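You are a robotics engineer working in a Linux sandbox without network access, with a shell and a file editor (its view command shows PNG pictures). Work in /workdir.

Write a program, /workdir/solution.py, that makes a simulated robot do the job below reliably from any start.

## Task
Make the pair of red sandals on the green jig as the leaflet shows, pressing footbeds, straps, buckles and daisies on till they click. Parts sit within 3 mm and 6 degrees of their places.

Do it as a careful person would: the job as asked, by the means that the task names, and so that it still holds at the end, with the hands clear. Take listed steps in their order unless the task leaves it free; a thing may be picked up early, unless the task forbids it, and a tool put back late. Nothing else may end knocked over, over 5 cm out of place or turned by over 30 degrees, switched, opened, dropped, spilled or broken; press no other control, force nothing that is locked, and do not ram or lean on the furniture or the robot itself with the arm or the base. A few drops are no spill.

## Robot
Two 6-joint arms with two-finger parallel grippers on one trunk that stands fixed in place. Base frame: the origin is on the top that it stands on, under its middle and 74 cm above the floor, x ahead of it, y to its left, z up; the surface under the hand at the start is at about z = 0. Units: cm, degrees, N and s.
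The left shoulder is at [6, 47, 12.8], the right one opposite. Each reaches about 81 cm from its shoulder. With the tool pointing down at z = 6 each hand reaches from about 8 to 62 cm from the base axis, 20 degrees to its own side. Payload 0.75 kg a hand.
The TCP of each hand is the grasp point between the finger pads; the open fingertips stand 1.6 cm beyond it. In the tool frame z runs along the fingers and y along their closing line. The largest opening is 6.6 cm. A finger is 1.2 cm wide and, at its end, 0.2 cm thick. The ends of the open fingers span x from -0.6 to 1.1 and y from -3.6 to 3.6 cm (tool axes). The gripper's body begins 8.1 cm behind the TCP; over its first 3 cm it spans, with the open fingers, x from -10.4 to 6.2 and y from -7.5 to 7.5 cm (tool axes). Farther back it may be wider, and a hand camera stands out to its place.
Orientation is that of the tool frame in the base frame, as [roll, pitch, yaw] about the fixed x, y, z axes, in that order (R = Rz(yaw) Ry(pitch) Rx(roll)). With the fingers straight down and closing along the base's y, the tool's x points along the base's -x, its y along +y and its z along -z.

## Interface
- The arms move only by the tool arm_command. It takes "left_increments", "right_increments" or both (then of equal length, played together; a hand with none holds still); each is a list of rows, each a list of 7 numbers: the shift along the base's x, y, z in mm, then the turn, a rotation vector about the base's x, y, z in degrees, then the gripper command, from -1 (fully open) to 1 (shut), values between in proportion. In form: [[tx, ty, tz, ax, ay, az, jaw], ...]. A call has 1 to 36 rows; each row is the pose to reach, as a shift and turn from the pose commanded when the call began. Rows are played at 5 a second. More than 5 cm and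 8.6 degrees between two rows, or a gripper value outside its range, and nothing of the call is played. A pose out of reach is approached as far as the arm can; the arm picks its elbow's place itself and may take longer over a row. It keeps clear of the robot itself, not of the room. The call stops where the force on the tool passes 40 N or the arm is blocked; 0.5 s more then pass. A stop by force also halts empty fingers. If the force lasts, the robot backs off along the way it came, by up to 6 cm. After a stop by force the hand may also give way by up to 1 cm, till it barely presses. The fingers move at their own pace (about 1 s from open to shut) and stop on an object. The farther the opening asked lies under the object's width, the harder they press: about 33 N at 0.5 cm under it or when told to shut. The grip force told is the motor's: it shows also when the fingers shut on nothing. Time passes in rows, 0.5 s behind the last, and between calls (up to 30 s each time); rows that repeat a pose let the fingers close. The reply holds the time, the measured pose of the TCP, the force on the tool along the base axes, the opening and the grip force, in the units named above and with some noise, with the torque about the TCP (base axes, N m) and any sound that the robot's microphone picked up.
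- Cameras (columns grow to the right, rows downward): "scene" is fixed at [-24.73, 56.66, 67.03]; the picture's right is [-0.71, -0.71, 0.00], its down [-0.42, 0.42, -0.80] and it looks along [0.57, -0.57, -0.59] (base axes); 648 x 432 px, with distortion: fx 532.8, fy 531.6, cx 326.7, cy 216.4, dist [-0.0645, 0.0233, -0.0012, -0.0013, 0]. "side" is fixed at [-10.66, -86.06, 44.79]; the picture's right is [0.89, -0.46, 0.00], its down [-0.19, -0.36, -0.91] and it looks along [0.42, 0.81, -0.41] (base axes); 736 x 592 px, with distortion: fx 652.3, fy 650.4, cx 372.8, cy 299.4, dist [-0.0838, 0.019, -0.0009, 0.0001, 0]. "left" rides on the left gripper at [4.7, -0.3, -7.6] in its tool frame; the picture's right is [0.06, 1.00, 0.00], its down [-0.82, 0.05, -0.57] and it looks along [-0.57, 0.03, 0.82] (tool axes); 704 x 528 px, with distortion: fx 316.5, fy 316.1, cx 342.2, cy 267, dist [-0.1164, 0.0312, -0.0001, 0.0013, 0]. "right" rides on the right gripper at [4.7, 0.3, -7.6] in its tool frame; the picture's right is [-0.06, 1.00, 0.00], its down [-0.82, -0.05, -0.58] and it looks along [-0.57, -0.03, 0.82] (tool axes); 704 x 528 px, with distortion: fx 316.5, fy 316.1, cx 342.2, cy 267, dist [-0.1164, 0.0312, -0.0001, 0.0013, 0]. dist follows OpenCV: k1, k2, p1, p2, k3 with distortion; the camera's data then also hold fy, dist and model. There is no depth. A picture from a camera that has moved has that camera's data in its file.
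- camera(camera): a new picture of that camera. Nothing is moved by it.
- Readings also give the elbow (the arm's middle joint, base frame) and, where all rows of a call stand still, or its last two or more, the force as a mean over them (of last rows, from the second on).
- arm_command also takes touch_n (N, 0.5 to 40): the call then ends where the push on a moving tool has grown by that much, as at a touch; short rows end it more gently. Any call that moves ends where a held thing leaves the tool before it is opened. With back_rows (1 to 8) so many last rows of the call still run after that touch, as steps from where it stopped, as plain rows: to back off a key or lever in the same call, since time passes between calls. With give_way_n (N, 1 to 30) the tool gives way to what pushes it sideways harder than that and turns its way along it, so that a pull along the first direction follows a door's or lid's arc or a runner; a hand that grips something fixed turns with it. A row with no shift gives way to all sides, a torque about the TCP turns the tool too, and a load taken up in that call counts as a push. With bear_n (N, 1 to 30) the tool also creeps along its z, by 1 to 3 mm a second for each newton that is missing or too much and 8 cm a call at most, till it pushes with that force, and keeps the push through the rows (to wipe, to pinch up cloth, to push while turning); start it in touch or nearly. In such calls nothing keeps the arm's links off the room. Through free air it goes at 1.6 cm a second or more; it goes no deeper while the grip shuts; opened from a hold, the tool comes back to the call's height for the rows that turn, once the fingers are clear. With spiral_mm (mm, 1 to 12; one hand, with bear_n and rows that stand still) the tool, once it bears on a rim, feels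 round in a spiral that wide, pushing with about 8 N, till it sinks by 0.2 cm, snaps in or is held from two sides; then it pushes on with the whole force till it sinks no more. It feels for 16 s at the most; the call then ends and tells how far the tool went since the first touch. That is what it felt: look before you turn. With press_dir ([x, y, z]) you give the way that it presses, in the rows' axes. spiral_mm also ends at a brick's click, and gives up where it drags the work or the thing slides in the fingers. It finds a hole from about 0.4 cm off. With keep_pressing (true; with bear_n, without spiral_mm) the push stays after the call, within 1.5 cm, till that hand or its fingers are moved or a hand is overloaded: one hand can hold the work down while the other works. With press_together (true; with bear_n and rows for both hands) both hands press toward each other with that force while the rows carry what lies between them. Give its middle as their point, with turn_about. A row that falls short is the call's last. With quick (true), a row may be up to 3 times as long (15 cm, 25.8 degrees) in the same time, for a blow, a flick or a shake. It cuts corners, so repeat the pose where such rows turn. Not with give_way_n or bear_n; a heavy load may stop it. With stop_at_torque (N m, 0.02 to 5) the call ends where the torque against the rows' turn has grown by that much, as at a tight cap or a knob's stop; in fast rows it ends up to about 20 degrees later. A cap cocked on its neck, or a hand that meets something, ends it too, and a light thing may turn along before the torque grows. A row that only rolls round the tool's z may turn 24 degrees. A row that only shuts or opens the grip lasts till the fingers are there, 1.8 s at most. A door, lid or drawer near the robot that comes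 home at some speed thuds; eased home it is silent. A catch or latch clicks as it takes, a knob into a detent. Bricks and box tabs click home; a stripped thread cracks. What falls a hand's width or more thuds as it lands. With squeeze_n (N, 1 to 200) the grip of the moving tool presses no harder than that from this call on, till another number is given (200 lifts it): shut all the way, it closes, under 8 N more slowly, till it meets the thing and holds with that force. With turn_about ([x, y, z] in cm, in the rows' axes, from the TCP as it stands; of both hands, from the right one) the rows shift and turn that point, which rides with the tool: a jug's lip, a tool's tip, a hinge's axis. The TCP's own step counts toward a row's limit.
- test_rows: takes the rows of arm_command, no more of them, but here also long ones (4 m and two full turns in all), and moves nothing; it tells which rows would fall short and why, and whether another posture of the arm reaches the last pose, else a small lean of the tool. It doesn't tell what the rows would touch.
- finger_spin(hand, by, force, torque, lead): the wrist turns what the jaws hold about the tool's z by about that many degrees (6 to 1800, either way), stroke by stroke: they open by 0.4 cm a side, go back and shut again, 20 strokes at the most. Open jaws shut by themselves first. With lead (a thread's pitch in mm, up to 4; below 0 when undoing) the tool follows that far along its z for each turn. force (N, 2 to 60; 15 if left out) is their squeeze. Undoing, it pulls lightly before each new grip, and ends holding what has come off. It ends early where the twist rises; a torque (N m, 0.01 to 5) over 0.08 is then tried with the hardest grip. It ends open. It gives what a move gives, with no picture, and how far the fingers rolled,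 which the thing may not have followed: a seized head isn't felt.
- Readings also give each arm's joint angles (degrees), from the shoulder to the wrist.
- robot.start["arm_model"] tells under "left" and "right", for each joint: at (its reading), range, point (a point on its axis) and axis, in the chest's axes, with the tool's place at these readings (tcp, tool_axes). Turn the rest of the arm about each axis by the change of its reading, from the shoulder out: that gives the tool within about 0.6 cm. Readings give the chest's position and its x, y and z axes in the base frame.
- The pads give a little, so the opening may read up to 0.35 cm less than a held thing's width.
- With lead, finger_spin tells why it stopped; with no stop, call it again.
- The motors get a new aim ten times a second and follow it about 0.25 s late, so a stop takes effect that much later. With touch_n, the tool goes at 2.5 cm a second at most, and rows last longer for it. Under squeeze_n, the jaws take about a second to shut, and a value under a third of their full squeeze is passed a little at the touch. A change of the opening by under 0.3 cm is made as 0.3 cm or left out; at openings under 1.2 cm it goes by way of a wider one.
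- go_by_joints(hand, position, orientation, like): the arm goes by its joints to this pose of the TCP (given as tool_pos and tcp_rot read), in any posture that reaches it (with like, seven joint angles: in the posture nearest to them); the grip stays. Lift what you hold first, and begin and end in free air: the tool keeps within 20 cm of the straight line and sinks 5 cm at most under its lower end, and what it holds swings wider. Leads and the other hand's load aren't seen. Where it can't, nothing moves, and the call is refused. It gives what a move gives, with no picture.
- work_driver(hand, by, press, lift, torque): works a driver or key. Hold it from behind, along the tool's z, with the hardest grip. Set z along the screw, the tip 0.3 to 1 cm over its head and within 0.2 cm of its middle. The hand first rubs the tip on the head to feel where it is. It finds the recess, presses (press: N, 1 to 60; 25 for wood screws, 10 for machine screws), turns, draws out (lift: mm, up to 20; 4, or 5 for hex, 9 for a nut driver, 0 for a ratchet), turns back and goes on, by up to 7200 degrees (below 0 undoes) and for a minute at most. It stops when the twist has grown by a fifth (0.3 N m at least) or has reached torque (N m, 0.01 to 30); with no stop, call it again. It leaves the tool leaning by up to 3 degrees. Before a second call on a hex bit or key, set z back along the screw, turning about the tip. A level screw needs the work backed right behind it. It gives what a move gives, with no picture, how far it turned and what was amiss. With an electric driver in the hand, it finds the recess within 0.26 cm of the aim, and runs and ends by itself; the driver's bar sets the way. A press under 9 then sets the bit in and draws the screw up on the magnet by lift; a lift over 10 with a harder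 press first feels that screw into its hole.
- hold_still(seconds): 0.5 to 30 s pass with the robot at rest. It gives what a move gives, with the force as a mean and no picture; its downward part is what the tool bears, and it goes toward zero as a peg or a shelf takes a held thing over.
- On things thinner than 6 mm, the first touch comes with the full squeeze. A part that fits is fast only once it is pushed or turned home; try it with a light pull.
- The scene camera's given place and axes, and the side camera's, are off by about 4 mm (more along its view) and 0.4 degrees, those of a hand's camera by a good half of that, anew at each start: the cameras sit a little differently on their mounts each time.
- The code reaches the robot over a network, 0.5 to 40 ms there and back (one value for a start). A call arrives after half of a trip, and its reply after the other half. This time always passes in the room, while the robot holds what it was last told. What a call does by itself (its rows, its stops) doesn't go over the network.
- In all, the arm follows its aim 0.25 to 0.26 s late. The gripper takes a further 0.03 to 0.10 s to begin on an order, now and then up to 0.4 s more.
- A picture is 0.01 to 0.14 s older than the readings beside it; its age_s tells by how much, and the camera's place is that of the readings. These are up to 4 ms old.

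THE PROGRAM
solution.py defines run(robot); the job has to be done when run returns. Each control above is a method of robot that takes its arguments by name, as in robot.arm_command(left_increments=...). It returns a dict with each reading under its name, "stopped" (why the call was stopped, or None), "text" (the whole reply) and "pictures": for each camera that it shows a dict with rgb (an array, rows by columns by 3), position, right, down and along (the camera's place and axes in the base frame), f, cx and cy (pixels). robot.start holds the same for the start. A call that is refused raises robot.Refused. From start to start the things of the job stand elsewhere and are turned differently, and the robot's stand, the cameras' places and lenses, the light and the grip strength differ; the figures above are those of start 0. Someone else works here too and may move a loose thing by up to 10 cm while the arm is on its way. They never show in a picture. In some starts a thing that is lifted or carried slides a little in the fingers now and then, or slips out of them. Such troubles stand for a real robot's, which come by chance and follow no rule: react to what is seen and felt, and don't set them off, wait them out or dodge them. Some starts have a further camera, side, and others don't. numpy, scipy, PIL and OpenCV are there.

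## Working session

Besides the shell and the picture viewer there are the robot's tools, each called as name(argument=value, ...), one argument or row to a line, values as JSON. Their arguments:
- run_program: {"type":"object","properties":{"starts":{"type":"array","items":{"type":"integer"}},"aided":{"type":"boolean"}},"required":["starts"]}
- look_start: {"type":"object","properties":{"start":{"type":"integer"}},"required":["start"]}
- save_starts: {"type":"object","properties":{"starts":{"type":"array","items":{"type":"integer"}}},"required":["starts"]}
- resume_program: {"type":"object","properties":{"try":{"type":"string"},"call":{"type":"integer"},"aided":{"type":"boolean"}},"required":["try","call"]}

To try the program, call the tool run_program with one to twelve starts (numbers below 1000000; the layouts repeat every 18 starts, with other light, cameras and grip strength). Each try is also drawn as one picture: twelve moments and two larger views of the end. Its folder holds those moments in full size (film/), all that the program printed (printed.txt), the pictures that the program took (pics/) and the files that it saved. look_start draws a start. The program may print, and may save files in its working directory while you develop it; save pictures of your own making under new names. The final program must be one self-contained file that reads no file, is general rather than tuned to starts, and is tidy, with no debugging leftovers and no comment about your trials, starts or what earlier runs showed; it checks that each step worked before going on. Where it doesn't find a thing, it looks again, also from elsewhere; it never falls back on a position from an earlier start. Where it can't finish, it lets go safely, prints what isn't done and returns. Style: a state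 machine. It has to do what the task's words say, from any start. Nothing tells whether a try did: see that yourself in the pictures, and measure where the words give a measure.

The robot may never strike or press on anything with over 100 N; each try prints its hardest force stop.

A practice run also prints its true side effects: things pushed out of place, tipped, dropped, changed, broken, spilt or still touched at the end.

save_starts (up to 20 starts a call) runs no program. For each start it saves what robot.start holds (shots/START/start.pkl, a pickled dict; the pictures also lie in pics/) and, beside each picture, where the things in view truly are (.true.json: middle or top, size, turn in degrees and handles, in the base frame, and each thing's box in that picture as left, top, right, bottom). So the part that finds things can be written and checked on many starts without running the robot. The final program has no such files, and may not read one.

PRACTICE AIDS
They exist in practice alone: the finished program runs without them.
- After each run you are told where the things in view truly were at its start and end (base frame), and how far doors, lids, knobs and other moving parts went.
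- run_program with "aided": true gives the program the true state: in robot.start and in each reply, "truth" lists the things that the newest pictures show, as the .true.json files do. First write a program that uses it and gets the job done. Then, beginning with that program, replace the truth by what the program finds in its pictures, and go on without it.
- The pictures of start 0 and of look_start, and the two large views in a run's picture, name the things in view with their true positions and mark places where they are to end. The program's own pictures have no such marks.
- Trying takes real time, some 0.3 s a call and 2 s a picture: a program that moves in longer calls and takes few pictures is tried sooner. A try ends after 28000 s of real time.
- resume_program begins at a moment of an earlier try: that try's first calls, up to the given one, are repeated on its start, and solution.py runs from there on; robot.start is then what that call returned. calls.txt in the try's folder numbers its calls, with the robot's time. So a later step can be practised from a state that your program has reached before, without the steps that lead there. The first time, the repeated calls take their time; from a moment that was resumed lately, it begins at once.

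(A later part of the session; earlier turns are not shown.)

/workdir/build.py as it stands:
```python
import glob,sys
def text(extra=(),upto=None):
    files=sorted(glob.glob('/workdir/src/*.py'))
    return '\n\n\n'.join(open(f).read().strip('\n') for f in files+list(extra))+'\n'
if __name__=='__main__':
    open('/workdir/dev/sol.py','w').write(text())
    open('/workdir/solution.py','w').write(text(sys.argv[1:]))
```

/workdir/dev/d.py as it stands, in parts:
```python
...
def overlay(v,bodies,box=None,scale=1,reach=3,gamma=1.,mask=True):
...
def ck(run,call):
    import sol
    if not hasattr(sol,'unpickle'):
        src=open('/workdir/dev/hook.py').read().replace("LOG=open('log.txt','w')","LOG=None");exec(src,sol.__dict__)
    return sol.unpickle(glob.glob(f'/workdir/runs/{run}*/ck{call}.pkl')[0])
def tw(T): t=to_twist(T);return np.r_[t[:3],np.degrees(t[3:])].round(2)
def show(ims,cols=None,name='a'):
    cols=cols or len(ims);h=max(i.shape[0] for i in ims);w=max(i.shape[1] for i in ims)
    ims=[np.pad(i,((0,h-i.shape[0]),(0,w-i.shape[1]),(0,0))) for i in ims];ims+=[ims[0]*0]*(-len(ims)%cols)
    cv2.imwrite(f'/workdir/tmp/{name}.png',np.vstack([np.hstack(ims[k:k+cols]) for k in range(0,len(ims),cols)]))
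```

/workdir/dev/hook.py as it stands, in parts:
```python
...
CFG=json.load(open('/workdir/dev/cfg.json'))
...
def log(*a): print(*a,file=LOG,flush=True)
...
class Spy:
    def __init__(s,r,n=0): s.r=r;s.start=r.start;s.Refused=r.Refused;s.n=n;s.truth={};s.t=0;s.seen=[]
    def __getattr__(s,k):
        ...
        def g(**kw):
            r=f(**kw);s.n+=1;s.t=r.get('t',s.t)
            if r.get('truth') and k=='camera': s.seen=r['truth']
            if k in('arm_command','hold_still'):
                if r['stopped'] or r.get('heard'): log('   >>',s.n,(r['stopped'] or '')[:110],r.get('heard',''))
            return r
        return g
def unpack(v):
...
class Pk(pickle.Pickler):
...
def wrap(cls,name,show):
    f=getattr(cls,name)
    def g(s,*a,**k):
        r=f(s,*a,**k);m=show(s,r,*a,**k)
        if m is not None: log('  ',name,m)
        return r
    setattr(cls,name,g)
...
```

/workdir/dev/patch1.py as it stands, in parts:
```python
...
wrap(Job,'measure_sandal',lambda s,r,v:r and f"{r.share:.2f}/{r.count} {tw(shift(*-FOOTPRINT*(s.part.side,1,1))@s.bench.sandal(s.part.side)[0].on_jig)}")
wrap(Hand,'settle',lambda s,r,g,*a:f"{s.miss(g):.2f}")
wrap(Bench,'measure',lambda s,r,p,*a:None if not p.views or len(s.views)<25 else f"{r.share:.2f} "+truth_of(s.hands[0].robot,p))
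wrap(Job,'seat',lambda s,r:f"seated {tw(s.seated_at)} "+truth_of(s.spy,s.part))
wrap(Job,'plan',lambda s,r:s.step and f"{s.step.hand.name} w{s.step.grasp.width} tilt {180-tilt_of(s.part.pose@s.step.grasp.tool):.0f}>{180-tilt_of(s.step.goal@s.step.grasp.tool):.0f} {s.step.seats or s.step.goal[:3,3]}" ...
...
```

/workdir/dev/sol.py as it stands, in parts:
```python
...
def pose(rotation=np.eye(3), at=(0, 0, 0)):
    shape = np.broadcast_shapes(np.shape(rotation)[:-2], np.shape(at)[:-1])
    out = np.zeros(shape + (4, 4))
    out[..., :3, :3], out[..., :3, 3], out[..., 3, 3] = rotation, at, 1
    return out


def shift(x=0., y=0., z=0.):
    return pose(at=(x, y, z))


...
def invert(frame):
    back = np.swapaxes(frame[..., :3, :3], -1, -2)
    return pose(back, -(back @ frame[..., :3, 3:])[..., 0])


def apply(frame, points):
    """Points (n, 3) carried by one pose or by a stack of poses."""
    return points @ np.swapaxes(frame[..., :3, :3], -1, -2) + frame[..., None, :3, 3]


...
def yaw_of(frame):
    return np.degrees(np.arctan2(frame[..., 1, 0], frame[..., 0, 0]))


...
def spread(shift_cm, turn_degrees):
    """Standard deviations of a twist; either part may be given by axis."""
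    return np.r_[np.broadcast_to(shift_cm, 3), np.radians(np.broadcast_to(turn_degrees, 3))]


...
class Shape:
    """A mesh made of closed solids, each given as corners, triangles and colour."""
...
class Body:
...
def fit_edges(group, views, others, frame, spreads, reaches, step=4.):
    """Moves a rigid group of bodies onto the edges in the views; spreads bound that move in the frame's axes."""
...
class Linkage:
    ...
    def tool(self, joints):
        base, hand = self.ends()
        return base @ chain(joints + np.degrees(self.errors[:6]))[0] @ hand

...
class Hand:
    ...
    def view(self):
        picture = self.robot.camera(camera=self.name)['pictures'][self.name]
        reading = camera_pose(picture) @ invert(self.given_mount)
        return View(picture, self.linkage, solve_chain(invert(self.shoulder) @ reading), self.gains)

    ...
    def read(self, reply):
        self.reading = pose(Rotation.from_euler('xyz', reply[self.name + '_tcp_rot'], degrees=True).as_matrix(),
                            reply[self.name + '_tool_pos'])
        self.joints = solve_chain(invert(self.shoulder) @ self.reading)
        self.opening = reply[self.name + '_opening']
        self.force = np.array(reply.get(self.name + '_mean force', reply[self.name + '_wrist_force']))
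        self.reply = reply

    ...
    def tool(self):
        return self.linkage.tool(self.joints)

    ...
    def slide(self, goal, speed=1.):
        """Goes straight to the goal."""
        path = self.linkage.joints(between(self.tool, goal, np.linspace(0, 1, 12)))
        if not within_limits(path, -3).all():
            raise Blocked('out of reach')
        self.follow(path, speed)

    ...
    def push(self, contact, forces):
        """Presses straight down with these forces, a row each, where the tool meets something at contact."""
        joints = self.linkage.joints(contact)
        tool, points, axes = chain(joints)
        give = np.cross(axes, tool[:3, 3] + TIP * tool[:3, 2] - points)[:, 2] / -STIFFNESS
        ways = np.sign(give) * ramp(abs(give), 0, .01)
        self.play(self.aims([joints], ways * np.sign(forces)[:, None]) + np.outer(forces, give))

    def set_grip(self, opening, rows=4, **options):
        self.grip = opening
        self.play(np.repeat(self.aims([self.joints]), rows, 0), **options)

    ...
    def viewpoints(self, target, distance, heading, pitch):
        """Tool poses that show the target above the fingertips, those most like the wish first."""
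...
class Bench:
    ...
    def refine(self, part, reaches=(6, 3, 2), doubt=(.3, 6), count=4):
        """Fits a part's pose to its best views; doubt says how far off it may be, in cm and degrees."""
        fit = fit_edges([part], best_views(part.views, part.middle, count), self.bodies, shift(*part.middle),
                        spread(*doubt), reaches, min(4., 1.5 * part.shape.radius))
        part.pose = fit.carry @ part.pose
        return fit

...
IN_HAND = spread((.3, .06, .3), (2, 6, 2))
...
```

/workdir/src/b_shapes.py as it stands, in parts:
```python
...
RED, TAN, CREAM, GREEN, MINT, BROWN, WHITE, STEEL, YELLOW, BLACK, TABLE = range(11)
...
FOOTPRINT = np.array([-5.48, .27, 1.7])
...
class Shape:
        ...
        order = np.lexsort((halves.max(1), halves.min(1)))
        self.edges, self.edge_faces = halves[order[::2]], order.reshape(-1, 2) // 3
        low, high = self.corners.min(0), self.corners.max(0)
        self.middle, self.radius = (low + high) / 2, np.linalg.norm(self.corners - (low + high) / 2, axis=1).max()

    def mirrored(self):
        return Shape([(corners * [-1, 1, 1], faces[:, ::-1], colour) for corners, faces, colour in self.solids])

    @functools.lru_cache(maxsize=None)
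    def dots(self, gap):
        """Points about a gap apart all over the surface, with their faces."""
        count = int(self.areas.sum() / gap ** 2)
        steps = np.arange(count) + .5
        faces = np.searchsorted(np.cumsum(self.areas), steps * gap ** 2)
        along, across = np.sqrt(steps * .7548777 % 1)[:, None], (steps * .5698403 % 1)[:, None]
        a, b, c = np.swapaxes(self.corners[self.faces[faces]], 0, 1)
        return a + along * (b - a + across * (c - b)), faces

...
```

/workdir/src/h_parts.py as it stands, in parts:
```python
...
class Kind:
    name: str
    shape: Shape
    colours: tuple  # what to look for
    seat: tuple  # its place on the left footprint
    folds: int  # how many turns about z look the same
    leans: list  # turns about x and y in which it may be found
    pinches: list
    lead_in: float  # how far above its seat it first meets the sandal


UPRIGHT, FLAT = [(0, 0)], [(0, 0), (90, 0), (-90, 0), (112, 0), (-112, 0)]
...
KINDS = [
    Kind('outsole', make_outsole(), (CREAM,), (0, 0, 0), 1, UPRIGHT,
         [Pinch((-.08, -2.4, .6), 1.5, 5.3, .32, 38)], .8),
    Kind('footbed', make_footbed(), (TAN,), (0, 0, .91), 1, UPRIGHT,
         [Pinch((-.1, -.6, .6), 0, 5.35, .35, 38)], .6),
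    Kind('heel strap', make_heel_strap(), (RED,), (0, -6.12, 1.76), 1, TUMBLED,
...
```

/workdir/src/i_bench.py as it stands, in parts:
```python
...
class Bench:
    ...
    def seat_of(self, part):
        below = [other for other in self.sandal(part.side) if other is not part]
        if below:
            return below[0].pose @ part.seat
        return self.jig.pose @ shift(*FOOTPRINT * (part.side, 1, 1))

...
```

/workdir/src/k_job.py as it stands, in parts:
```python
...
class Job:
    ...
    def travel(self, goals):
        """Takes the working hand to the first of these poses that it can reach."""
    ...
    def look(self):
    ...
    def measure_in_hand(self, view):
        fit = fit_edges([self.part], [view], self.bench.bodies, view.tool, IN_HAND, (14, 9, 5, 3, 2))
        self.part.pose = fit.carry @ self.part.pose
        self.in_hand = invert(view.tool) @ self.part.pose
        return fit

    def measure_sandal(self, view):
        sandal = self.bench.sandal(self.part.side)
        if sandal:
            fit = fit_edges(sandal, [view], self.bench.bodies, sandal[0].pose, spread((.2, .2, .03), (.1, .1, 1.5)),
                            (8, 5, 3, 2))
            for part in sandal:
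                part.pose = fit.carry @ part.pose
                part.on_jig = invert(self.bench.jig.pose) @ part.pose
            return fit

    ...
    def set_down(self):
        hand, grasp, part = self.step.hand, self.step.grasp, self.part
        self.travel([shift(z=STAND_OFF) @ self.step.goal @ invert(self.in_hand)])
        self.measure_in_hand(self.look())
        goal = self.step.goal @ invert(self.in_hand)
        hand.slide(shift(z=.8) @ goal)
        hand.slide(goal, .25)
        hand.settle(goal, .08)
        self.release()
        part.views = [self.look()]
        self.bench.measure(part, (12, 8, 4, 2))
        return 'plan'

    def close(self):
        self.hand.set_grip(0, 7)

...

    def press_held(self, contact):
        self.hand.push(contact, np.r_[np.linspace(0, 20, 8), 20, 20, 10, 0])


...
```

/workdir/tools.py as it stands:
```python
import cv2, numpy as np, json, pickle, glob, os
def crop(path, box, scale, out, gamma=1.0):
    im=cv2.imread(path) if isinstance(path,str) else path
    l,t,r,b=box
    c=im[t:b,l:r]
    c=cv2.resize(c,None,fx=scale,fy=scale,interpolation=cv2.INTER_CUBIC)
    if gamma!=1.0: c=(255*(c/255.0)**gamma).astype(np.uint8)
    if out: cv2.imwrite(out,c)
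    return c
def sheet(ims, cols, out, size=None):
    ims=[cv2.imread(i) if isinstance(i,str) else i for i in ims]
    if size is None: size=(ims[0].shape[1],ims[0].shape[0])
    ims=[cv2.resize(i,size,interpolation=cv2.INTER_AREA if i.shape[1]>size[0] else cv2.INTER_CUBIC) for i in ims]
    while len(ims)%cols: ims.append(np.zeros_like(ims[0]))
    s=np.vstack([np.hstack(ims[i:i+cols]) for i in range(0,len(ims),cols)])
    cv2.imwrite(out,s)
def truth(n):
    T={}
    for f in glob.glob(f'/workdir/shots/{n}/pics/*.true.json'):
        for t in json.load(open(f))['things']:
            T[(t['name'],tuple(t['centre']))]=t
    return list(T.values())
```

```bash
cd /workdir && cat $(ls -d runs/*/ | tail -1)log.txt | grep -v settle
```

```text
[150 t0 cpu1] plan left footbed
   plan left w5.35 tilt 2>1 True
[154 t213 cpu1] approach left footbed
   measure 0.81 true [35.2, 33.7, 2.4] y-90.0 t0 me [35.66 33.74  2.41] y-90 t0
[157 t215 cpu2] pick left footbed
   close [(3, 5.36, 1.5), (6, 5.12, 4.6), (12, 4.9, 9.6), (200, 4.56, 31.9), (10, 4.84, 11.5)]
   measure_in_hand 0.43/166 off [ 0.05 -0.1   0.47 -1.55 -4.36  2.21] open 4.84
[168 t232 cpu2] seat left footbed
   measure_sandal 0.00/0 [-0.17  0.15  0.1  -0.2  -0.62 -1.04]
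   measure_in_hand 0.52/170 off [ 0.03 -0.08  0.52 -3.32 -4.34  2.16] open 4.96
   measure_sandal 0.00/0 [-0.17  0.15  0.1  -0.2  -0.62 -1.04]
   measure_in_hand 0.71/183 off [-0.03 -0.   -0.06 -1.12  0.05  0.5 ] open 5.49
   touch [ 0.05  0.04  0.24  0.2  -0.1  -0.24] [ 4.2 -4.2  5.1] 5.49
   push 2 [ 0.06  0.04  0.15  0.3  -0.2  -0.34] [ 2.63 -4.06 11.56] 5.49
   push 6 [ 0.06  0.04  0.14  0.5  -0.11 -0.35] [-0.6   0.42 12.57] 5.49
   push 10 [ 0.06  0.04  0.13  0.5  -0.11 -0.35] [ 0.99 -2.53 18.78] 5.49
   push 15 [ 0.05  0.04  0.12  0.79  0.07 -0.46] [-0.41 -0.53 22.1 ] 5.49
   push 20 [ 0.05  0.06  0.12  0.79  0.08 -0.46] [ 0.5  -3.1  29.19] 5.49
   seat seated [ 0.04 -0.    0.22  0.33  0.31 -0.67] true [30.9, 10.6, 3.8] y-92.0 t0 me [31.24 10.69  3.58] y-91 t1
[190 t260 cpu3] plan right footbed
   plan right w5.35 tilt 0>0 True
[194 t264 cpu3] approach right footbed
   measure 0.82 true [35.1, -25.9, 2.4] y-91.0 t0 me [ 35.19 -26.15   2.37] y-91 t0
[198 t272 cpu3] pick right footbed
   close [(3, 5.05, 3.0), (6, 5.08, 4.4), (12, 4.84, 10.0), (200, 4.53, 32.6), (10, 4.8, 11.1)]
   measure_in_hand 0.50/184 off [-0.09  0.04  0.66  0.77 -4.33 -1.31] open 4.8
[210 t291 cpu4] seat right footbed
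   measure_sandal 0.00/0 [ 0.01 -0.03  0.07  0.31  0.08 -0.28]
   measure_in_hand 0.55/187 off [-0.14  0.06  0.54  3.04 -4.33 -0.63] open 4.9
   measure_sandal 0.00/0 [ 0.01 -0.03  0.07  0.31  0.08 -0.28]
   measure_in_hand 0.82/199 off [ 0.07  0.03 -0.08  1.83 -1.43  0.12] open 5.42
   touch [-0.08 -0.02  0.23  0.09  0.25  0.17] [-2.2 -4.6  0. ] 5.42
   push 2 [-0.07 -0.02  0.21 -0.01  0.35  0.07] [-2.54 -4.92  7.88] 5.42
   push 6 [-0.08 -0.03  0.15 -0.11  0.26  0.17] [ 1.45  3.08 14.08] 5.42
   push 10 [-0.08 -0.03  0.13 -0.11  0.36 -0.03] [ 4.12  8.31 19.14] 5.42
   push 15 [-0.08 -0.05  0.11 -0.2   0.46 -0.13] [ 1.96  3.15 22.21] 5.42
   push 20 [-0.07 -0.07  0.07 -0.6   0.58 -0.23] [-0.13 -1.44 25.1 ] 5.42
   seat seated [-0.06 -0.04  0.23 -0.79  1.54  0.15] true [30.6, -0.4, 3.8] y-90.0 t0 me [30.96 -0.55  3.55] y-91 t0
[237 t325 cpu4] plan left heel strap
   plan left w5.2 tilt 0>1 True
[244 t333 cpu5] approach left heel strap
   measure 0.92 true [20.8, 22.0, 3.1] y13.0 t0 me [21.14 22.    3.15] y13 t0
[247 t338 cpu5] pick left heel strap
   close [(3, 5.12, 4.1), (6, 5.12, 4.5), (12, 5.12, 12.3), (200, 5.05, 31.8), (10, 5.12, 11.7)]
   measure_in_hand 0.89/188 off [ 0.05  0.01 -0.11 -0.16 -0.32 -0.24] open 5.12
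[260 t358 cpu5] seat left heel strap
   measure_sandal 0.69/154 [-0.11  0.34  0.13 -0.17 -0.61 -1.42]
   measure_in_hand 0.89/187 off [ 0.05  0.   -0.13 -0.03 -0.22 -0.3 ] open 5.12
   measure_sandal 0.56/147 [-0.07  0.45  0.15 -0.16 -0.61 -1.14]
   measure_in_hand 0.90/188 off [ 0.05  0.   -0.12 -0.14 -0.12 -0.32] open 5.12
   touch [ 0.37  0.17  0.59  0.49 -0.82  0.05] [-1.2  3.3  2.7] 5.15
   push 2 [ 0.36  0.21  0.44  0.68 -0.84  0.14] [ 2.53 -3.84 13.25] 5.18
   push 6 [ 0.26  0.1  -0.11  0.3  -0.22 -0.28] [ 0.83 -3.13  9.11] 5.24
   push 10 [ 0.07 -0.1  -0.56  0.2   0.08 -0.5 ] [ 2.53 -6.2   8.92] 5.21
   push 15 [-0.04 -0.26 -1.06 -0.28  0.8  -0.73] [ 0.16 -4.09  5.76] 5.21
   push 20 [-0.11 -0.35 -1.33 -0.27  1.2  -0.85] [ 2.48 -8.38 10.59] 5.18
   seat seated [-0.09 -0.3  -0.66 -0.38  0.8  -0.31] true [17.6, 5.1, 2.8] y48.0 t84 me [25.38 10.71  5.93] y-92 t1
[286 t393 cpu6] plan right heel strap
   plan right w5.2 tilt 0>0 True
[290 t397 cpu6] approach right heel strap
   measure 0.92 true [20.9, -13.6, 3.1] y114.0 t0 me [ 21.03 -13.67   3.14] y113 t0
[293 t400 cpu6] pick right heel strap
   close [(3, 5.12, 3.7), (6, 5.12, 3.8), (12, 5.12, 12.2), (200, 5.05, 31.6), (10, 5.12, 11.3)]
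   measure_in_hand 0.95/194 off [ 0.08 -0.    0.02  0.01 -0.68 -0.01] open 5.12
[304 t418 cpu7] seat right heel strap
   measure_sandal 0.63/114 [ 0.01 -0.03  0.07  0.32  0.08 -0.85]
   measure_in_hand 0.85/195 off [ 0.08  0.01  0.02  0.29 -0.73 -0.08] open 5.12
   measure_sandal 0.63/127 [-0.   -0.08  0.07  0.33  0.08 -0.87]
   measure_in_hand 0.89/194 off [ 0.09  0.02  0.02  0.51 -0.91 -0.16] open 5.12
   touch [-0.07  0.01  0.13  0.01  0.16  0.15] [ 4.3 11.7  4.3] 5.12
   push 2 [-0.06  0.01  0.11  0.01  0.16  0.15] [0.93 2.44 7.45] 5.12
   push 6 [-0.06  0.01  0.07 -0.09  0.17  0.15] [ 2.3   7.7  13.92] 5.12
   push 10 [ 0.07 -0.07 -0.33 -0.31 -0.22  0.04] [ 1.77  3.9  13.66] 5.12
   push 15 [ 0.32 -0.31 -1.26 -0.85 -1.1   0.13] [ 1.03  2.18 10.29] 5.12
   push 20 [ 0.34 -0.42 -1.51 -1.05 -1.19  0.13] [ 3.87 10.55 12.79] 5.12
   seat seated [ 0.41 -0.13 -0.42 -1.45 -0.73 -1.34] true [24.5, -0.6, 6.0] y-90.0 t0 me [24.74 -0.39  5.79] y-91 t0
[331 t456 cpu7] plan left instep strap
   plan left w5.4 tilt 0>1 True
[336 t464 cpu8] approach left instep strap
   measure 0.70 true [21.5, 32.5, 3.4] y-90.0 t0 me [21.89 32.58  3.59] y-90 t0
[339 t466 cpu8] pick left instep strap
   close [(3, 5.39, 3.6), (6, 5.39, 3.7), (12, 5.36, 11.7), (200, 5.33, 31.8), (10, 5.36, 10.9)]
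   measure_in_hand 0.76/136 off [-0.01  0.01  0.1   0.59  0.13  0.03] open 5.36
[351 t485 cpu8] seat left instep strap
   measure_sandal 0.51/160 [-0.16  0.16  0.19 -0.15 -0.61 -2.45]
   measure_in_hand 0.64/139 off [-0.03  0.    0.13 -0.02  0.4   0.05] open 5.36
   measure_sandal 0.47/203 [-0.16  0.18  0.25 -0.14 -0.6  -2.41]
   measure_in_hand 0.67/140 off [-0.01  0.01  0.11  0.33  0.23  0.16] open 5.36
   touch [ 0.07 -0.05 -0.04 -0.1  -0.02  0.1 ] [ 1.5 -2.3  0.5] 5.36
   push 2 [ 0.08 -0.02 -0.05 -0.   -0.02  0.09] [ 0.88 -0.85  7.33] 5.36
   push 6 [ 0.07 -0.01 -0.07  0.1   0.07 -0.01] [ 0.46 -0.99 12.19] 5.36
   push 10 [-0.06 -0.03 -0.47  0.1   0.67 -0.14] [ 0.49 -1.34 12.53] 5.39
   push 15 [-0.13 -0.09 -0.8   0.    0.86 -0.15] [ 1.59 -3.61 12.18] 5.39
   push 20 [-0.14 -0.2  -1.35 -0.2   1.16 -0.17] [ 1.59 -4.84 11.64] 5.36
   seat seated [-0.1  -0.17 -0.7  -3.06  3.89 -0.7 ] true [30.3, 10.8, 6.3] y-92.0 t0 me [30.74 10.77  6.37] y-93 t1
end 372 512.4 cpu 9 MB 282
```

```bash
cd /workdir/dev && cat > t1.py <<'EOF'
from d import *
j=ck('013',331);ims=[];V=j.bench.views
for v in [V[-8],V[-7],V[-6],V[-3],V[-2],V[-1]]:
    ims.append(overlay(v,[],(200,60,560,420),1.1,3,.8,False))
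show(ims,3)
EOF
python t1.py
```

```text
(no output)
```

View /workdir/tmp/a.png

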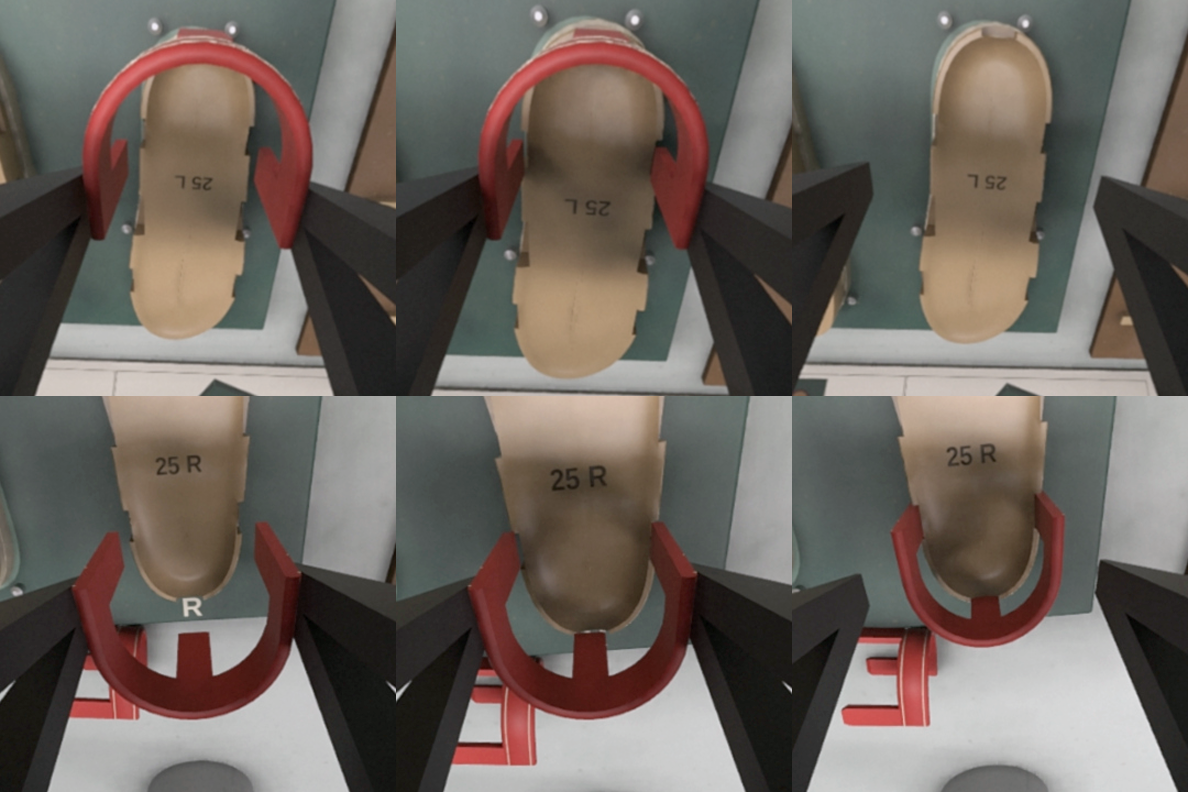

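```bash
cd /workdir/dev && cat > t1.py <<'EOF'
from d import *
def scaled(sh,f): return Shape([(c*f,fa,co) for c,fa,co in sh.solids])
for c in (168,210):
    j=ck('013',c);p=j.part;sh=p.shape;g=j.step.grasp
    for v,o in ((j.bench.views[-1],j.hand.opening),):
        for f in (.84,.86,.88,.9,.92,.94,.96):
            b=Body(scaled(sh,(f,1,1)),v.tool@invert(g.tool))
            fit=fit_edges([b],[v],[],v.tool,IN_HAND,(14,9,5,3,2))
            print(c,o,f,round(fit.share,2),tw(invert(v.tool)@fit.carry@b.pose@g.tool))
j=ck('013',237);ims=[]
for p in j.bench.parts[2:4]:
    v=p.views[-1];q=j.bench.parts[0 if p.side>0 else 1]
    p.pose=p.pose@shift(z=.2)
    f=j.bench.refine(p);print(f.share,tw(invert(q.pose)@p.pose))
    ims.append(overlay(v,[p,q],(230,20,530,470),2,3,.8,False))
show(ims)
EOF
python t1.py
```

```text
168 4.84 0.84 0.7 [ 0.05 -0.01 -0.34 -1.17  1.56  0.73]
168 4.84 0.86 0.76 [ 0.06  0.02 -0.22 -0.23  0.82  0.54]
168 4.84 0.88 0.83 [ 0.07  0.04 -0.1   0.36  0.06  0.45]
168 4.84 0.9 0.8 [-0.03  0.05  0.04  0.31 -0.37  0.48]
168 4.84 0.92 0.68 [-0.03  0.08  0.17  1.33 -1.14  0.26]
168 4.84 0.94 0.61 [-0.03  0.1   0.31  1.39 -2.06  0.14]
168 4.84 0.96 0.5 [-0.02  0.07  0.43  0.51 -3.02  0.63]
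210 4.8 0.84 0.69 [ 0.02 -0.01 -0.3   0.72  2.33  0.69]
210 4.8 0.86 0.73 [ 0.03  0.   -0.18  1.19  1.62  0.51]
210 4.8 0.88 0.72 [ 0.01  0.03 -0.06  2.19  0.94  0.23]
210 4.8 0.9 0.73 [-0.04  0.02  0.07  2.12  0.3   0.18]
210 4.8 0.92 0.63 [-0.15  0.01  0.24  1.26 -0.46  0.19]
210 4.8 0.94 0.63 [-0.28  0.    0.41  1.22 -0.98  0.12]
210 4.8 0.96 0.59 [-0.32 -0.02  0.54  0.43 -1.74  0.02]
0.8483009445081051 [ 0.04 -0.01  1.13  0.33  0.29 -0.67]
0.7760660215689164 [-0.07 -0.03  1.13 -0.82  1.6   0.15]
```

View /workdir/tmp/a.png

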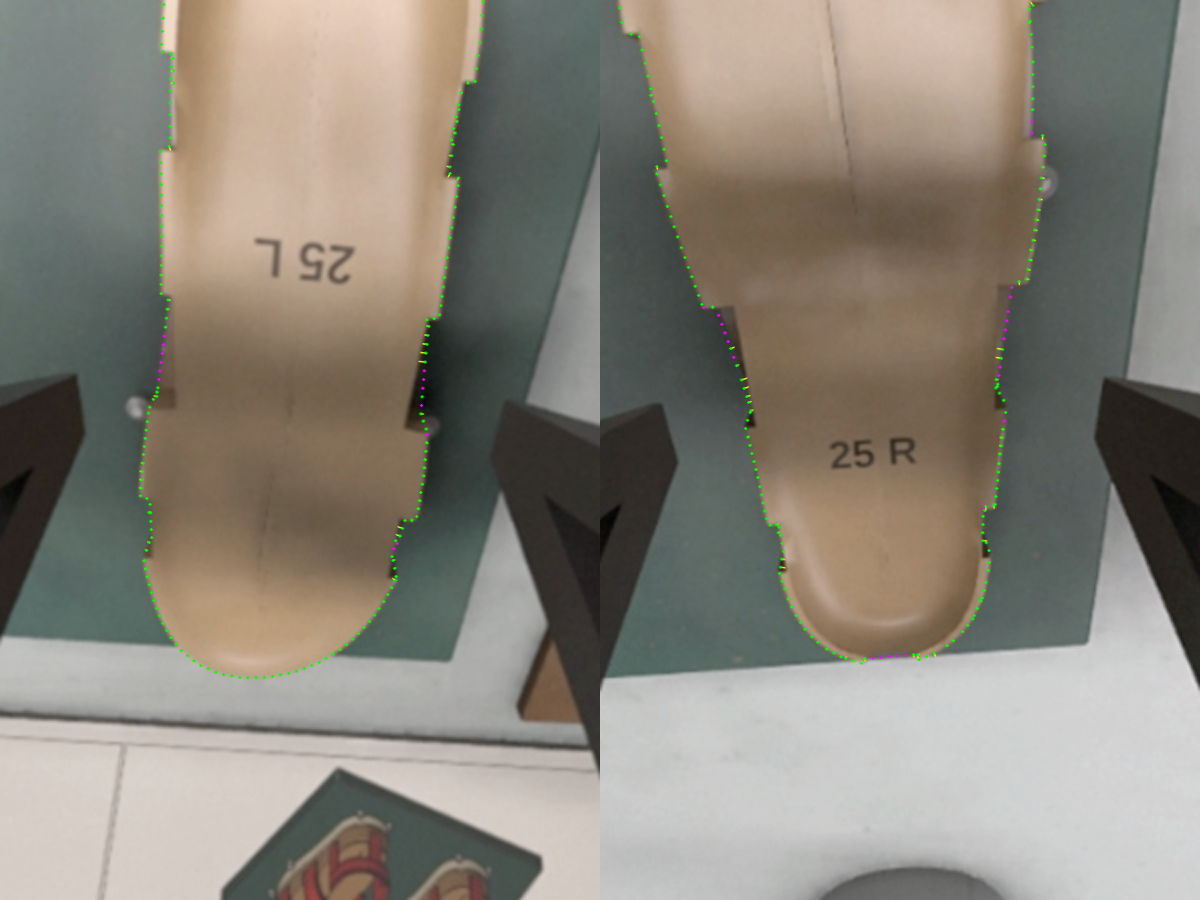

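```bash
cd /workdir && python - <<'EOF'
s=open('src/b_shapes.py').read()
s=s.replace('''    @functools.lru_cache(maxsize=None)
    def dots''','''    def squashed(self, share):
        return Shape([(corners * [share, 1, 1], faces, colour) for corners, faces, colour in self.solids])

    @functools.lru_cache(maxsize=None)
    def dots''')
open('src/b_shapes.py','w').write(s)
s=open('src/h_parts.py').read()
s=s.replace("(CREAM,), (0, 0, 0), 1","(CREAM,), (0, 0, 0), 1").replace("    lead_in: float  # how far above its seat it first meets the sandal\n","    lead_in: float  # how far above its seat it first meets the sandal\n    soft: bool = False  # it gives in the grip\n")
s=s.replace("0, 5.35, .35, 38)], .6)","0, 5.46, .25, 38)], .6, True)")
open('src/h_parts.py','w').write(s)
s=open('src/i_bench.py').read()
s=s.replace("return self.jig.pose @ shift(*FOOTPRINT * (part.side, 1, 1))","return self.jig.pose @ shift(*FOOTPRINT * (part.side, 1, 1)) @ shift(z=.08)")
open('src/i_bench.py','w').write(s)
s=open('src/k_job.py').read()
s=s.replace('''        fit = fit_edges([self.part], [view], self.bench.bodies, view.tool, IN_HAND, (14, 9, 5, 3, 2))
''','''        shape = self.part.shape
        if self.part.kind.soft:
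            shape = shape.squashed(min(1, self.hand.opening / self.step.grasp.width))
        others = [body for body in self.bench.bodies if body is not self.part]
        fit = fit_edges([Body(shape, self.part.pose)], [view], others, view.tool, IN_HAND, (14, 9, 5, 3, 2))
''')
s=s.replace("self.hand.set_grip(0, 7)","self.hand.set_grip(0, 7, squeeze_n=10 if self.part.kind.soft else 200)")
s=s.replace("spread((.2, .2, .03), (.1, .1, 1.5))","spread((.06, .06, .02), (.1, .1, .5))")
a=s.index("        part.views = [self.look()]\n        self.bench.refine(part)");b=s.index("    def press_held")
s=s[:a]+'''        self.fold = fold
        return 'press' if part.kind.soft else 'inspect'

    def press(self):
        return 'inspect'

    def inspect(self):
        hand, part = self.hand, self.part
        part.views = [self.look()]
        heading = yaw_of(hand.tool) + 180
        for turned in (-70, 70):
            self.travel(hand.viewpoints(part.middle, 11 + part.shape.radius, heading + turned, 10))
            part.views.append(self.look())
        self.inspected = self.bench.refine(part)
        sandal = self.bench.sandal(part.side)
        self.seated_at = invert(self.bench.seat_of(part) @ self.fold) @ part.pose
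        if sandal:
            part.pose = self.bench.seat_of(part) @ self.fold
        sandal.append(part)
        fit = fit_edges(sandal, part.views, self.bench.bodies, sandal[0].pose, spread((.2, .2, .03), (.1, .1, 1.5)), (8, 5, 3, 2))
        for other in sandal:
            other.pose = fit.carry @ other.pose
            other.on_jig = invert(self.bench.jig.pose) @ other.pose
        self.whole = fit
        return 'choose'

'''+s[b:]
open('src/k_job.py','w').write(s)
s=open('dev/patch1.py').read()
s=s[:s.index("def press_held")].replace('''wrap(Job,'seat',lambda s,r:f"seated {tw(s.seated_at)} "''','''wrap(Job,'inspect',lambda s,r:f"{s.inspected.share:.2f} seated {tw(s.seated_at)} whole {s.whole.share:.2f} {tw(shift(*-FOOTPRINT*(s.part.side,1,1))@s.bench.sandal(s.part.side)[0].on_jig)} "''').replace("wrap(Hand,'settle'","#")
s+='''def ramp_push(h,contact,e,levels):
    f0=0;o=[]
    for f in levels:
        h.push(contact,np.r_[np.linspace(f0,f,2),f,f]);f0=f;o.append((f,round(float(h.force[2])),float(e()[2])))
        if h.reply.get('heard') or h.force[2]>33: break
    log('   push',*o,e());heard=h.reply.get('heard')
    h.push(contact,np.r_[f/2,0,0,0]);return heard
def press_held(s,contact):
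    h=s.hand;e=lambda:tw(invert(contact@s.in_hand)@h.tool@s.in_hand)
    log('   touch',e(),h.force,h.opening)
    if s.part.kind.name not in('outsole','footbed'): ramp_push(h,contact,e,(2,6,10,14,18,22,26))
Job.press_held=press_held
def press(s):
    h=s.hand;h.set_grip(0,6);seat=s.bench.seat_of(s.part);R=h.tool[:3,:3]
    for y in ((-.8,-5.2,3.5) if s.part.side>0 else (3.5,-5.2)):
        c=pose(R,apply(seat,np.array([[0,y,1.5]]))[0])@shift(-.3,0,-1.6)
        h.slide(shift(z=1.5)@c);h.slide(c,.25)
        heard=ramp_push(h,c,lambda:tw(invert(seat)@h.tool@invert(c)@seat),(2,6,10,14,18,22,26))
        h.slide(shift(z=1.5)@c)
        if heard: break
    h.grip=6.6;h.slide(shift(z=4)@c)
    return 'inspect'
Job.press=press
for p in job.bench.parts if 0 else []: pass
'''.replace("for p in job.bench.parts if 0 else []: pass\n","")
open('dev/patch1.py','w').write(s)
EOF
echo '{"states":["plan","seat","set_down","inspect","press"],"ck":["plan","seat","inspect"],"patch":"/workdir/dev/patch1.py","from":"012","call":150}' > dev/cfg.json; python build.py dev/hook.py; rm runs/013*/ck*.pkl tmp/s1*.pkl; df -h /workdir | tail -1
```

```text
/dev/vda        252G  2.8G   79G   4% /
```

resume_program(
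  try="012_start139",
  call=150,
  aided=true,
)

```text
start 139: the program ran to its end; ended at 338 s after 139 calls; force stops 0; side effects: none; picture: runs/014_start139/film.png
truly, at the start (base frame, cm): sandal jig middle [30.4, 5.0, 1.3], turned -90.0 degrees; left child outsole middle [35.2, 24.0, 2.3], turned -90.0 degrees; right child outsole middle [35.2, -16.2, 2.3], turned -91.0 degrees; left child footbed middle [35.2, 33.7, 2.4], turned -90.0 degrees; heel strap middle [20.8, 21.9, 3.1], turned 13.0 degrees; left instep strap middle [21.5, 32.5, 3.4], turned -90.0 degrees; buckle middle [25.0, 44.9, 1.2], turned -152.0 degrees; left toe strap middle [42.0, 40.0, 1.6], turned 178.0 degrees; daisy button middle [17.3, 42.9, 1.3], turned -165.0 degrees; right child footbed middle [35.1, -25.9, 2.4], turned -91.0 degrees; heel strap middle [20.9, -13.6, 3.1], turned 114.0 degrees; right instep strap middle [21.4, -24.5, 3.4], turned -91.0 degrees; buckle middle [40.0, -35.2, 1.2], turned -74.0 degrees; right toe strap middle [16.3, -26.7, 1.4], turned -97.0 degrees; daisy button middle [32.9, -34.4, 1.3], turned 51.0 degrees; left sandal board middle [31.0, 32.5, 0.8], turned -90.0 degrees
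truly, at the end (base frame, cm): sandal jig middle [30.4, 5.0, 1.3], turned -90.0 degrees; left child outsole middle [30.9, 10.6, 2.6], turned -91.0 degrees; right child outsole middle [30.7, -0.4, 2.6], turned -90.0 degrees; left child footbed middle [30.9, 10.6, 3.7], turned -91.0 degrees; heel strap middle [20.8, 22.0, 3.1], turned 13.0 degrees; left instep strap middle [21.5, 32.5, 3.4], turned -90.0 degrees; buckle middle [25.0, 44.9, 1.2], turned -152.0 degrees; left toe strap middle [42.0, 40.0, 1.6], turned 178.0 degrees; daisy button middle [17.3, 42.9, 1.3], turned -165.0 degrees; right child footbed middle [30.7, -0.4, 3.7], turned -90.0 degrees; heel strap middle [20.9, -13.6, 3.1], turned 114.0 degrees; right instep strap middle [21.4, -24.5, 3.4], turned -91.0 degrees; buckle middle [40.0, -35.2, 1.2], turned -74.0 degrees; right toe strap middle [16.3, -26.7, 1.4], turned -97.0 degrees; daisy button middle [32.9, -34.4, 1.3], turned 51.0 degrees; left sandal board middle [31.0, 32.5, 0.8], turned -90.0 degrees
```

```bash
cd /workdir && cat $(ls -d runs/*/ | tail -1)log.txt | grep -v settle
```

```text
[150 t0 cpu1] plan left footbed
   plan left w5.46 tilt 2>1 True
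   measure 0.81 true [35.2, 33.7, 2.4] y-90.0 t0 me [35.65 33.72  2.4 ] y-90 t0
   measure_in_hand 0.83/180 off [-0.03  0.04 -0.06 -0.06  0.    0.41] open 4.96
[162 t224 cpu2] seat left footbed
   measure_sandal 0.00/0 [-0.17  0.15  0.1  -0.2  -0.62 -1.04]
   measure_in_hand 0.77/180 off [-0.03  0.04 -0.06  0.03 -0.    0.37] open 4.96
   measure_sandal 0.00/0 [-0.17  0.15  0.1  -0.2  -0.62 -1.04]
   measure_in_hand 0.79/181 off [ 0.01  0.02 -0.11 -0.07 -0.    0.25] open 5.49
   touch [ 0.08 -0.03  0.26  0.08 -0.16 -0.09] [-3.9  3.6 -0.3] 5.49
[177 t243 cpu2] press left footbed
   >> 182  snap
   push (2, 16, 0.58) (6, 21, 0.46) [ 0.03  0.01  0.46  0.35 -0.35  0.08]
[185 t256 cpu2] inspect left footbed
   inspect 0.82 seated [ 0.1   0.02  0.1   0.07 -0.03  0.12] whole 0.78 [-0.07  0.18  0.18 -0.16 -0.62 -0.94] true [30.9, 10.6, 3.7] y-91.0 t0 me [31.27 10.6   3.67] y-91 t1
[193 t267 cpu3] plan right footbed
   plan right w5.46 tilt 0>0 True
   measure 0.84 true [35.1, -25.9, 2.4] y-91.0 t0 me [ 35.18 -26.16   2.38] y-91 t0
   measure_in_hand 0.77/187 off [ 0.08  0.02 -0.08  0.59  0.34 -0.32] open 4.9
[206 t287 cpu4] seat right footbed
   measure_sandal 0.00/0 [ 0.01 -0.03  0.07  0.31  0.08 -0.28]
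   measure_in_hand 0.82/190 off [ 0.07  0.02 -0.09  0.55  0.55 -0.26] open 4.9
   measure_sandal 0.00/0 [ 0.01 -0.03  0.07  0.31  0.08 -0.28]
   measure_in_hand 0.79/190 off [ 0.11  0.   -0.1   0.33  0.57 -0.06] open 5.42
   touch [-0.11  0.05  0.29  0.13  0.14 -0.13] [3.4 8.1 6.1] 5.42
[223 t309 cpu4] press right footbed
   >> 231  snap
   push (2, 14, 0.48) (6, 14, 0.47) (10, 22, 0.44) (14, 21, 0.41) (18, 32, 0.38) [0.02 0.07 0.38 0.35 0.1  0.2 ]
[234 t327 cpu4] inspect right footbed
   inspect 0.79 seated [-0.07 -0.04  0.11 -0.41  0.62  0.39] whole 0.81 [-0.07 -0.07  0.15  0.25  0.12  0.04] true [30.7, -0.4, 3.7] y-90.0 t0 me [30.92 -0.48  3.64] y-90 t0
[273 t337 cpu6] plan left heel strap
Traceback (most recent call last):
  File "solution.py", line 1658, in run
    try: job.run()
         ~~~~~~~^^
  File "solution.py", line 1395, in run
    self.state = getattr(self, self.state)()
                 ~~~~~~~~~~~~~~~~~~~~~~~~~^^
  File "solution.py", line 1655, in g
    return f(s)
  File "solution.py", line 1638, in g
    r=f(s,*a,**k);m=show(s,r,*a,**k)
  File "solution.py", line 1490, in plan
    self.take_turn(self.step.hand)
    ~~~~~~~~~~~~~~^^^^^^^^^^^^^^^^
  File "solution.py", line 1415, in take_turn
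    self.travel([pose(down(), (31, 45 * self.hand.side, 20))])
    ~~~~~~~~~~~^^^^^^^^^^^^^^^^^^^^^^^^^^^^^^^^^^^^^^^^^^^^^^^
  File "solution.py", line 1410, in travel
    raise Blocked('no free way')
<run_path>.Blocked: no free way

end 289 336.9 cpu 6 MB 268
```

```bash
cd /workdir && python - <<'EOF'
s=open('dev/hook.py').read()
s=s.replace("            return r\n        return g","""            if k=='test_rows' and 'fall short' in r['text']:
                s.fails=getattr(s,'fails',0)+1
                if s.fails in CFG.get('fails',[]): log('   test',r['text'][:330].replace('\\n',' / '))
            return r
        return g""")
open('dev/hook.py','w').write(s)
s=open('dev/patch1.py').read()
s+="wrap(Hand,'can_follow',lambda s,r,p:None if r or s.robot.fails not in CFG.get('fails',[]) else (p[0].round(),p[-1].round()))\n"
open('dev/patch1.py','w').write(s)
EOF
echo '{"states":["plan","seat","set_down","inspect","press"],"ck":["plan","seat","inspect"],"patch":"/workdir/dev/patch1.py","from":"014","call":234,"fails":[1,17,35,50]}' > dev/cfg.json; python build.py dev/hook.py
```

```text
(no output)
```

resume_program(
  try="014_start139",
  call=234,
  aided=true,
)

```text
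start 139: the program ran to its end; ended at 332 s after 5 calls; force stops 0; side effects: none; picture: runs/015_start139/film.png
truly, at the start (base frame, cm): sandal jig middle [30.4, 5.0, 1.3], turned -90.0 degrees; left child outsole middle [35.2, 24.0, 2.3], turned -90.0 degrees; right child outsole middle [35.2, -16.2, 2.3], turned -91.0 degrees; left child footbed middle [35.2, 33.7, 2.4], turned -90.0 degrees; heel strap middle [20.8, 21.9, 3.1], turned 13.0 degrees; left instep strap middle [21.5, 32.5, 3.4], turned -90.0 degrees; buckle middle [25.0, 44.9, 1.2], turned -152.0 degrees; left toe strap middle [42.0, 40.0, 1.6], turned 178.0 degrees; daisy button middle [17.3, 42.9, 1.3], turned -165.0 degrees; right child footbed middle [35.1, -25.9, 2.4], turned -91.0 degrees; heel strap middle [20.9, -13.6, 3.1], turned 114.0 degrees; right instep strap middle [21.4, -24.5, 3.4], turned -91.0 degrees; buckle middle [40.0, -35.2, 1.2], turned -74.0 degrees; right toe strap middle [16.3, -26.7, 1.4], turned -97.0 degrees; daisy button middle [32.9, -34.4, 1.3], turned 51.0 degrees; left sandal board middle [31.0, 32.5, 0.8], turned -90.0 degrees
truly, at the end (base frame, cm): sandal jig middle [30.4, 5.0, 1.3], turned -90.0 degrees; left child outsole middle [30.9, 10.6, 2.6], turned -91.0 degrees; right child outsole middle [30.7, -0.4, 2.6], turned -90.0 degrees; left child footbed middle [30.9, 10.6, 3.7], turned -91.0 degrees; heel strap middle [20.8, 22.0, 3.1], turned 13.0 degrees; left instep strap middle [21.5, 32.5, 3.4], turned -90.0 degrees; buckle middle [25.0, 44.9, 1.2], turned -152.0 degrees; left toe strap middle [42.0, 40.0, 1.6], turned 178.0 degrees; daisy button middle [17.3, 42.9, 1.3], turned -165.0 degrees; right child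 footbed middle [30.7, -0.4, 3.7], turned -90.0 degrees; heel strap middle [20.9, -13.6, 3.1], turned 114.0 degrees; right instep strap middle [21.4, -24.5, 3.4], turned -91.0 degrees; buckle middle [40.0, -35.2, 1.2], turned -74.0 degrees; right toe strap middle [16.3, -26.7, 1.4], turned -97.0 degrees; daisy button middle [32.9, -34.4, 1.3], turned 51.0 degrees; left sandal board middle [31.0, 32.5, 0.8], turned -90.0 degrees
```

```bash
cd /workdir && cat $(ls -d runs/*/ | tail -1)log.txt | grep -v settle | head -12
```

```text
[234 t0 cpu1] inspect right footbed
+ part.shape.radius, heading + turned, 10))
    ~~~~~~~~~~~^^^^^^^^^^^^^^^^^^^^^^^^^^^^^^^^^^^^^^^^^^^^^^^^^^^^^^^^^^^^^^^^^^^^^^^^^^^^
  File "solution.py", line 1407, in travel
    path = self.hand.route(goal, room, points, levels)
  File "solution.py", line 903, in route
    if (roominess >= np.digitize(from_ends, [1, 3, 6])).all() and self.can_follow(path[::-4][::-1]):
                                                                  ~~~~~~~~~~~~~~~^^^^^^^^^^^^^^^^^^
  File "solution.py", line 1641, in g
    r=f(s,*a,**k);m=show(s,r,*a,**k)
  File "solution.py", line 911, in can_follow
    return 'fall short' not in self.robot.test_rows(**rows)['text']
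```

```bash
cd /workdir && tail -7 runs/015*/log.txt; tail -4 runs/014*/calls.txt; sed -n 236,242p runs/014*/calls.txt | cut -c1-200
```

```text
                               ~~~~~~~~~~~~~~~~~~~~^^^^^^^^
  File "solution.py", line 1610, in g
    s.fails=getattr(s,'fails',0)+1
            ~~~~~~~~~~~~~~~~~~~~^~
TypeError: unsupported operand type(s) for +: 'function' and 'int'

end 239 331.4 cpu 2 MB 255
286 338.1 s test_rows
287 338.1 s test_rows
288 338.1 s test_rows
289 338.1 s test_rows
236 327.2 s test_rows
237 330.7 s arm_command
238 330.7 s camera
239 331.0 s test_rows
240 331.0 s test_rows
241 331.0 s test_rows
242 331.1 s test_rows
```

```bash
cd /workdir && sed -i 's/s.seen=\[\]$/s.seen=[];s.fails=0/; s/s.fails=getattr(s,.fails.,0)+1/s.fails+=1/' dev/hook.py && python build.py dev/hook.py && grep -n "fails" dev/hook.py | cut -c1-150
```

```text
9:    def __init__(s,r,n=0): s.r=r;s.start=r.start;s.Refused=r.Refused;s.n=n;s.truth={};s.t=0;s.seen=[];s.fails=0
19:                s.fails+=1
20:                if s.fails in CFG.get('fails',[]): log('   test',r['text'][:330].replace('\n',' / '))
```

resume_program(
  try="014_start139",
  call=234,
)

```text
start 139: the program ran to its end; ended at 339 s after 55 calls; force stops 0; side effects: none; picture: runs/016_start139/film.png
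truly, at the start (base frame, cm): sandal jig middle [30.4, 5.0, 1.3], turned -90.0 degrees; left child outsole middle [35.2, 24.0, 2.3], turned -90.0 degrees; right child outsole middle [35.2, -16.2, 2.3], turned -91.0 degrees; left child footbed middle [35.2, 33.7, 2.4], turned -90.0 degrees; heel strap middle [20.8, 21.9, 3.1], turned 13.0 degrees; left instep strap middle [21.5, 32.5, 3.4], turned -90.0 degrees; buckle middle [25.0, 44.9, 1.2], turned -152.0 degrees; left toe strap middle [42.0, 40.0, 1.6], turned 178.0 degrees; daisy button middle [17.3, 42.9, 1.3], turned -165.0 degrees; right child footbed middle [35.1, -25.9, 2.4], turned -91.0 degrees; heel strap middle [20.9, -13.6, 3.1], turned 114.0 degrees; right instep strap middle [21.4, -24.5, 3.4], turned -91.0 degrees; buckle middle [40.0, -35.2, 1.2], turned -74.0 degrees; right toe strap middle [16.3, -26.7, 1.4], turned -97.0 degrees; daisy button middle [32.9, -34.4, 1.3], turned 51.0 degrees; left sandal board middle [31.0, 32.5, 0.8], turned -90.0 degrees
truly, at the end (base frame, cm): sandal jig middle [30.4, 5.0, 1.3], turned -90.0 degrees; left child outsole middle [30.9, 10.6, 2.6], turned -91.0 degrees; right child outsole middle [30.7, -0.4, 2.6], turned -90.0 degrees; left child footbed middle [30.9, 10.6, 3.7], turned -91.0 degrees; heel strap middle [20.8, 22.0, 3.1], turned 13.0 degrees; left instep strap middle [21.5, 32.5, 3.4], turned -90.0 degrees; buckle middle [25.0, 44.9, 1.2], turned -152.0 degrees; left toe strap middle [42.0, 40.0, 1.6], turned 178.0 degrees; daisy button middle [17.3, 42.9, 1.3], turned -165.0 degrees; right child footbed middle [30.7, -0.4, 3.7], turned -90.0 degrees; heel strap middle [20.9, -13.6, 3.1], turned 114.0 degrees; right instep strap middle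 [21.4, -24.5, 3.4], turned -91.0 degrees; buckle middle [40.0, -35.2, 1.2], turned -74.0 degrees; right toe strap middle [16.3, -26.7, 1.4], turned -97.0 degrees; daisy button middle [32.9, -34.4, 1.3], turned 51.0 degrees; left sandal board middle [31.0, 32.5, 0.8], turned -90.0 degrees
```

```bash
cd /workdir && cat $(ls -d runs/*/ | tail -1)log.txt | grep -v settle | head -12
```

```text
[234 t0 cpu1] inspect right footbed
   test right hand would fall short: row 27, 28, 29, 30 (row 27: joint 6 at its end (1 is at the shoulder); short by 0.1 cm and 47.0 degrees; another posture of the arm reaches the last pose)
   can_follow (array([ 57.,  27.,  68.,   8.,  79., -51.]), array([ 63.,  43.,  39.,  -0., 100., 161.]))
   test right hand would fall short: row 29, 30 (row 29: joint 6 at its end (1 is at the shoulder); short by 0.2 cm and 44.0 degrees; another posture of the arm reaches the last pose)
   can_follow (array([ 57.,  27.,  67.,   8.,  79., -49.]), array([ 63.,  42.,  40.,  -1.,  99., 146.]))
   inspect 0.85 seated [-0.09 -0.02  0.07 -0.63  1.97  0.32] whole 0.85 [-0.07 -0.06  0.13  0.22  0.12 -0.  ] 
[273 t338 cpu3] plan left heel strap
   test right hand would fall short: row 25 (row 25: joint 6 at its end (1 is at the shoulder); short by 1.0 cm and 205.0 degrees; another posture of the arm reaches the last pose)
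   can_follow (array([  61.,   41.,   42.,    1.,   99., -155.]), array([  5., -20., 116.,   0.,  83.,   7.]))
Traceback (most recent call last):
  File "solution.py", line 1661, in run
    try: job.run()
```

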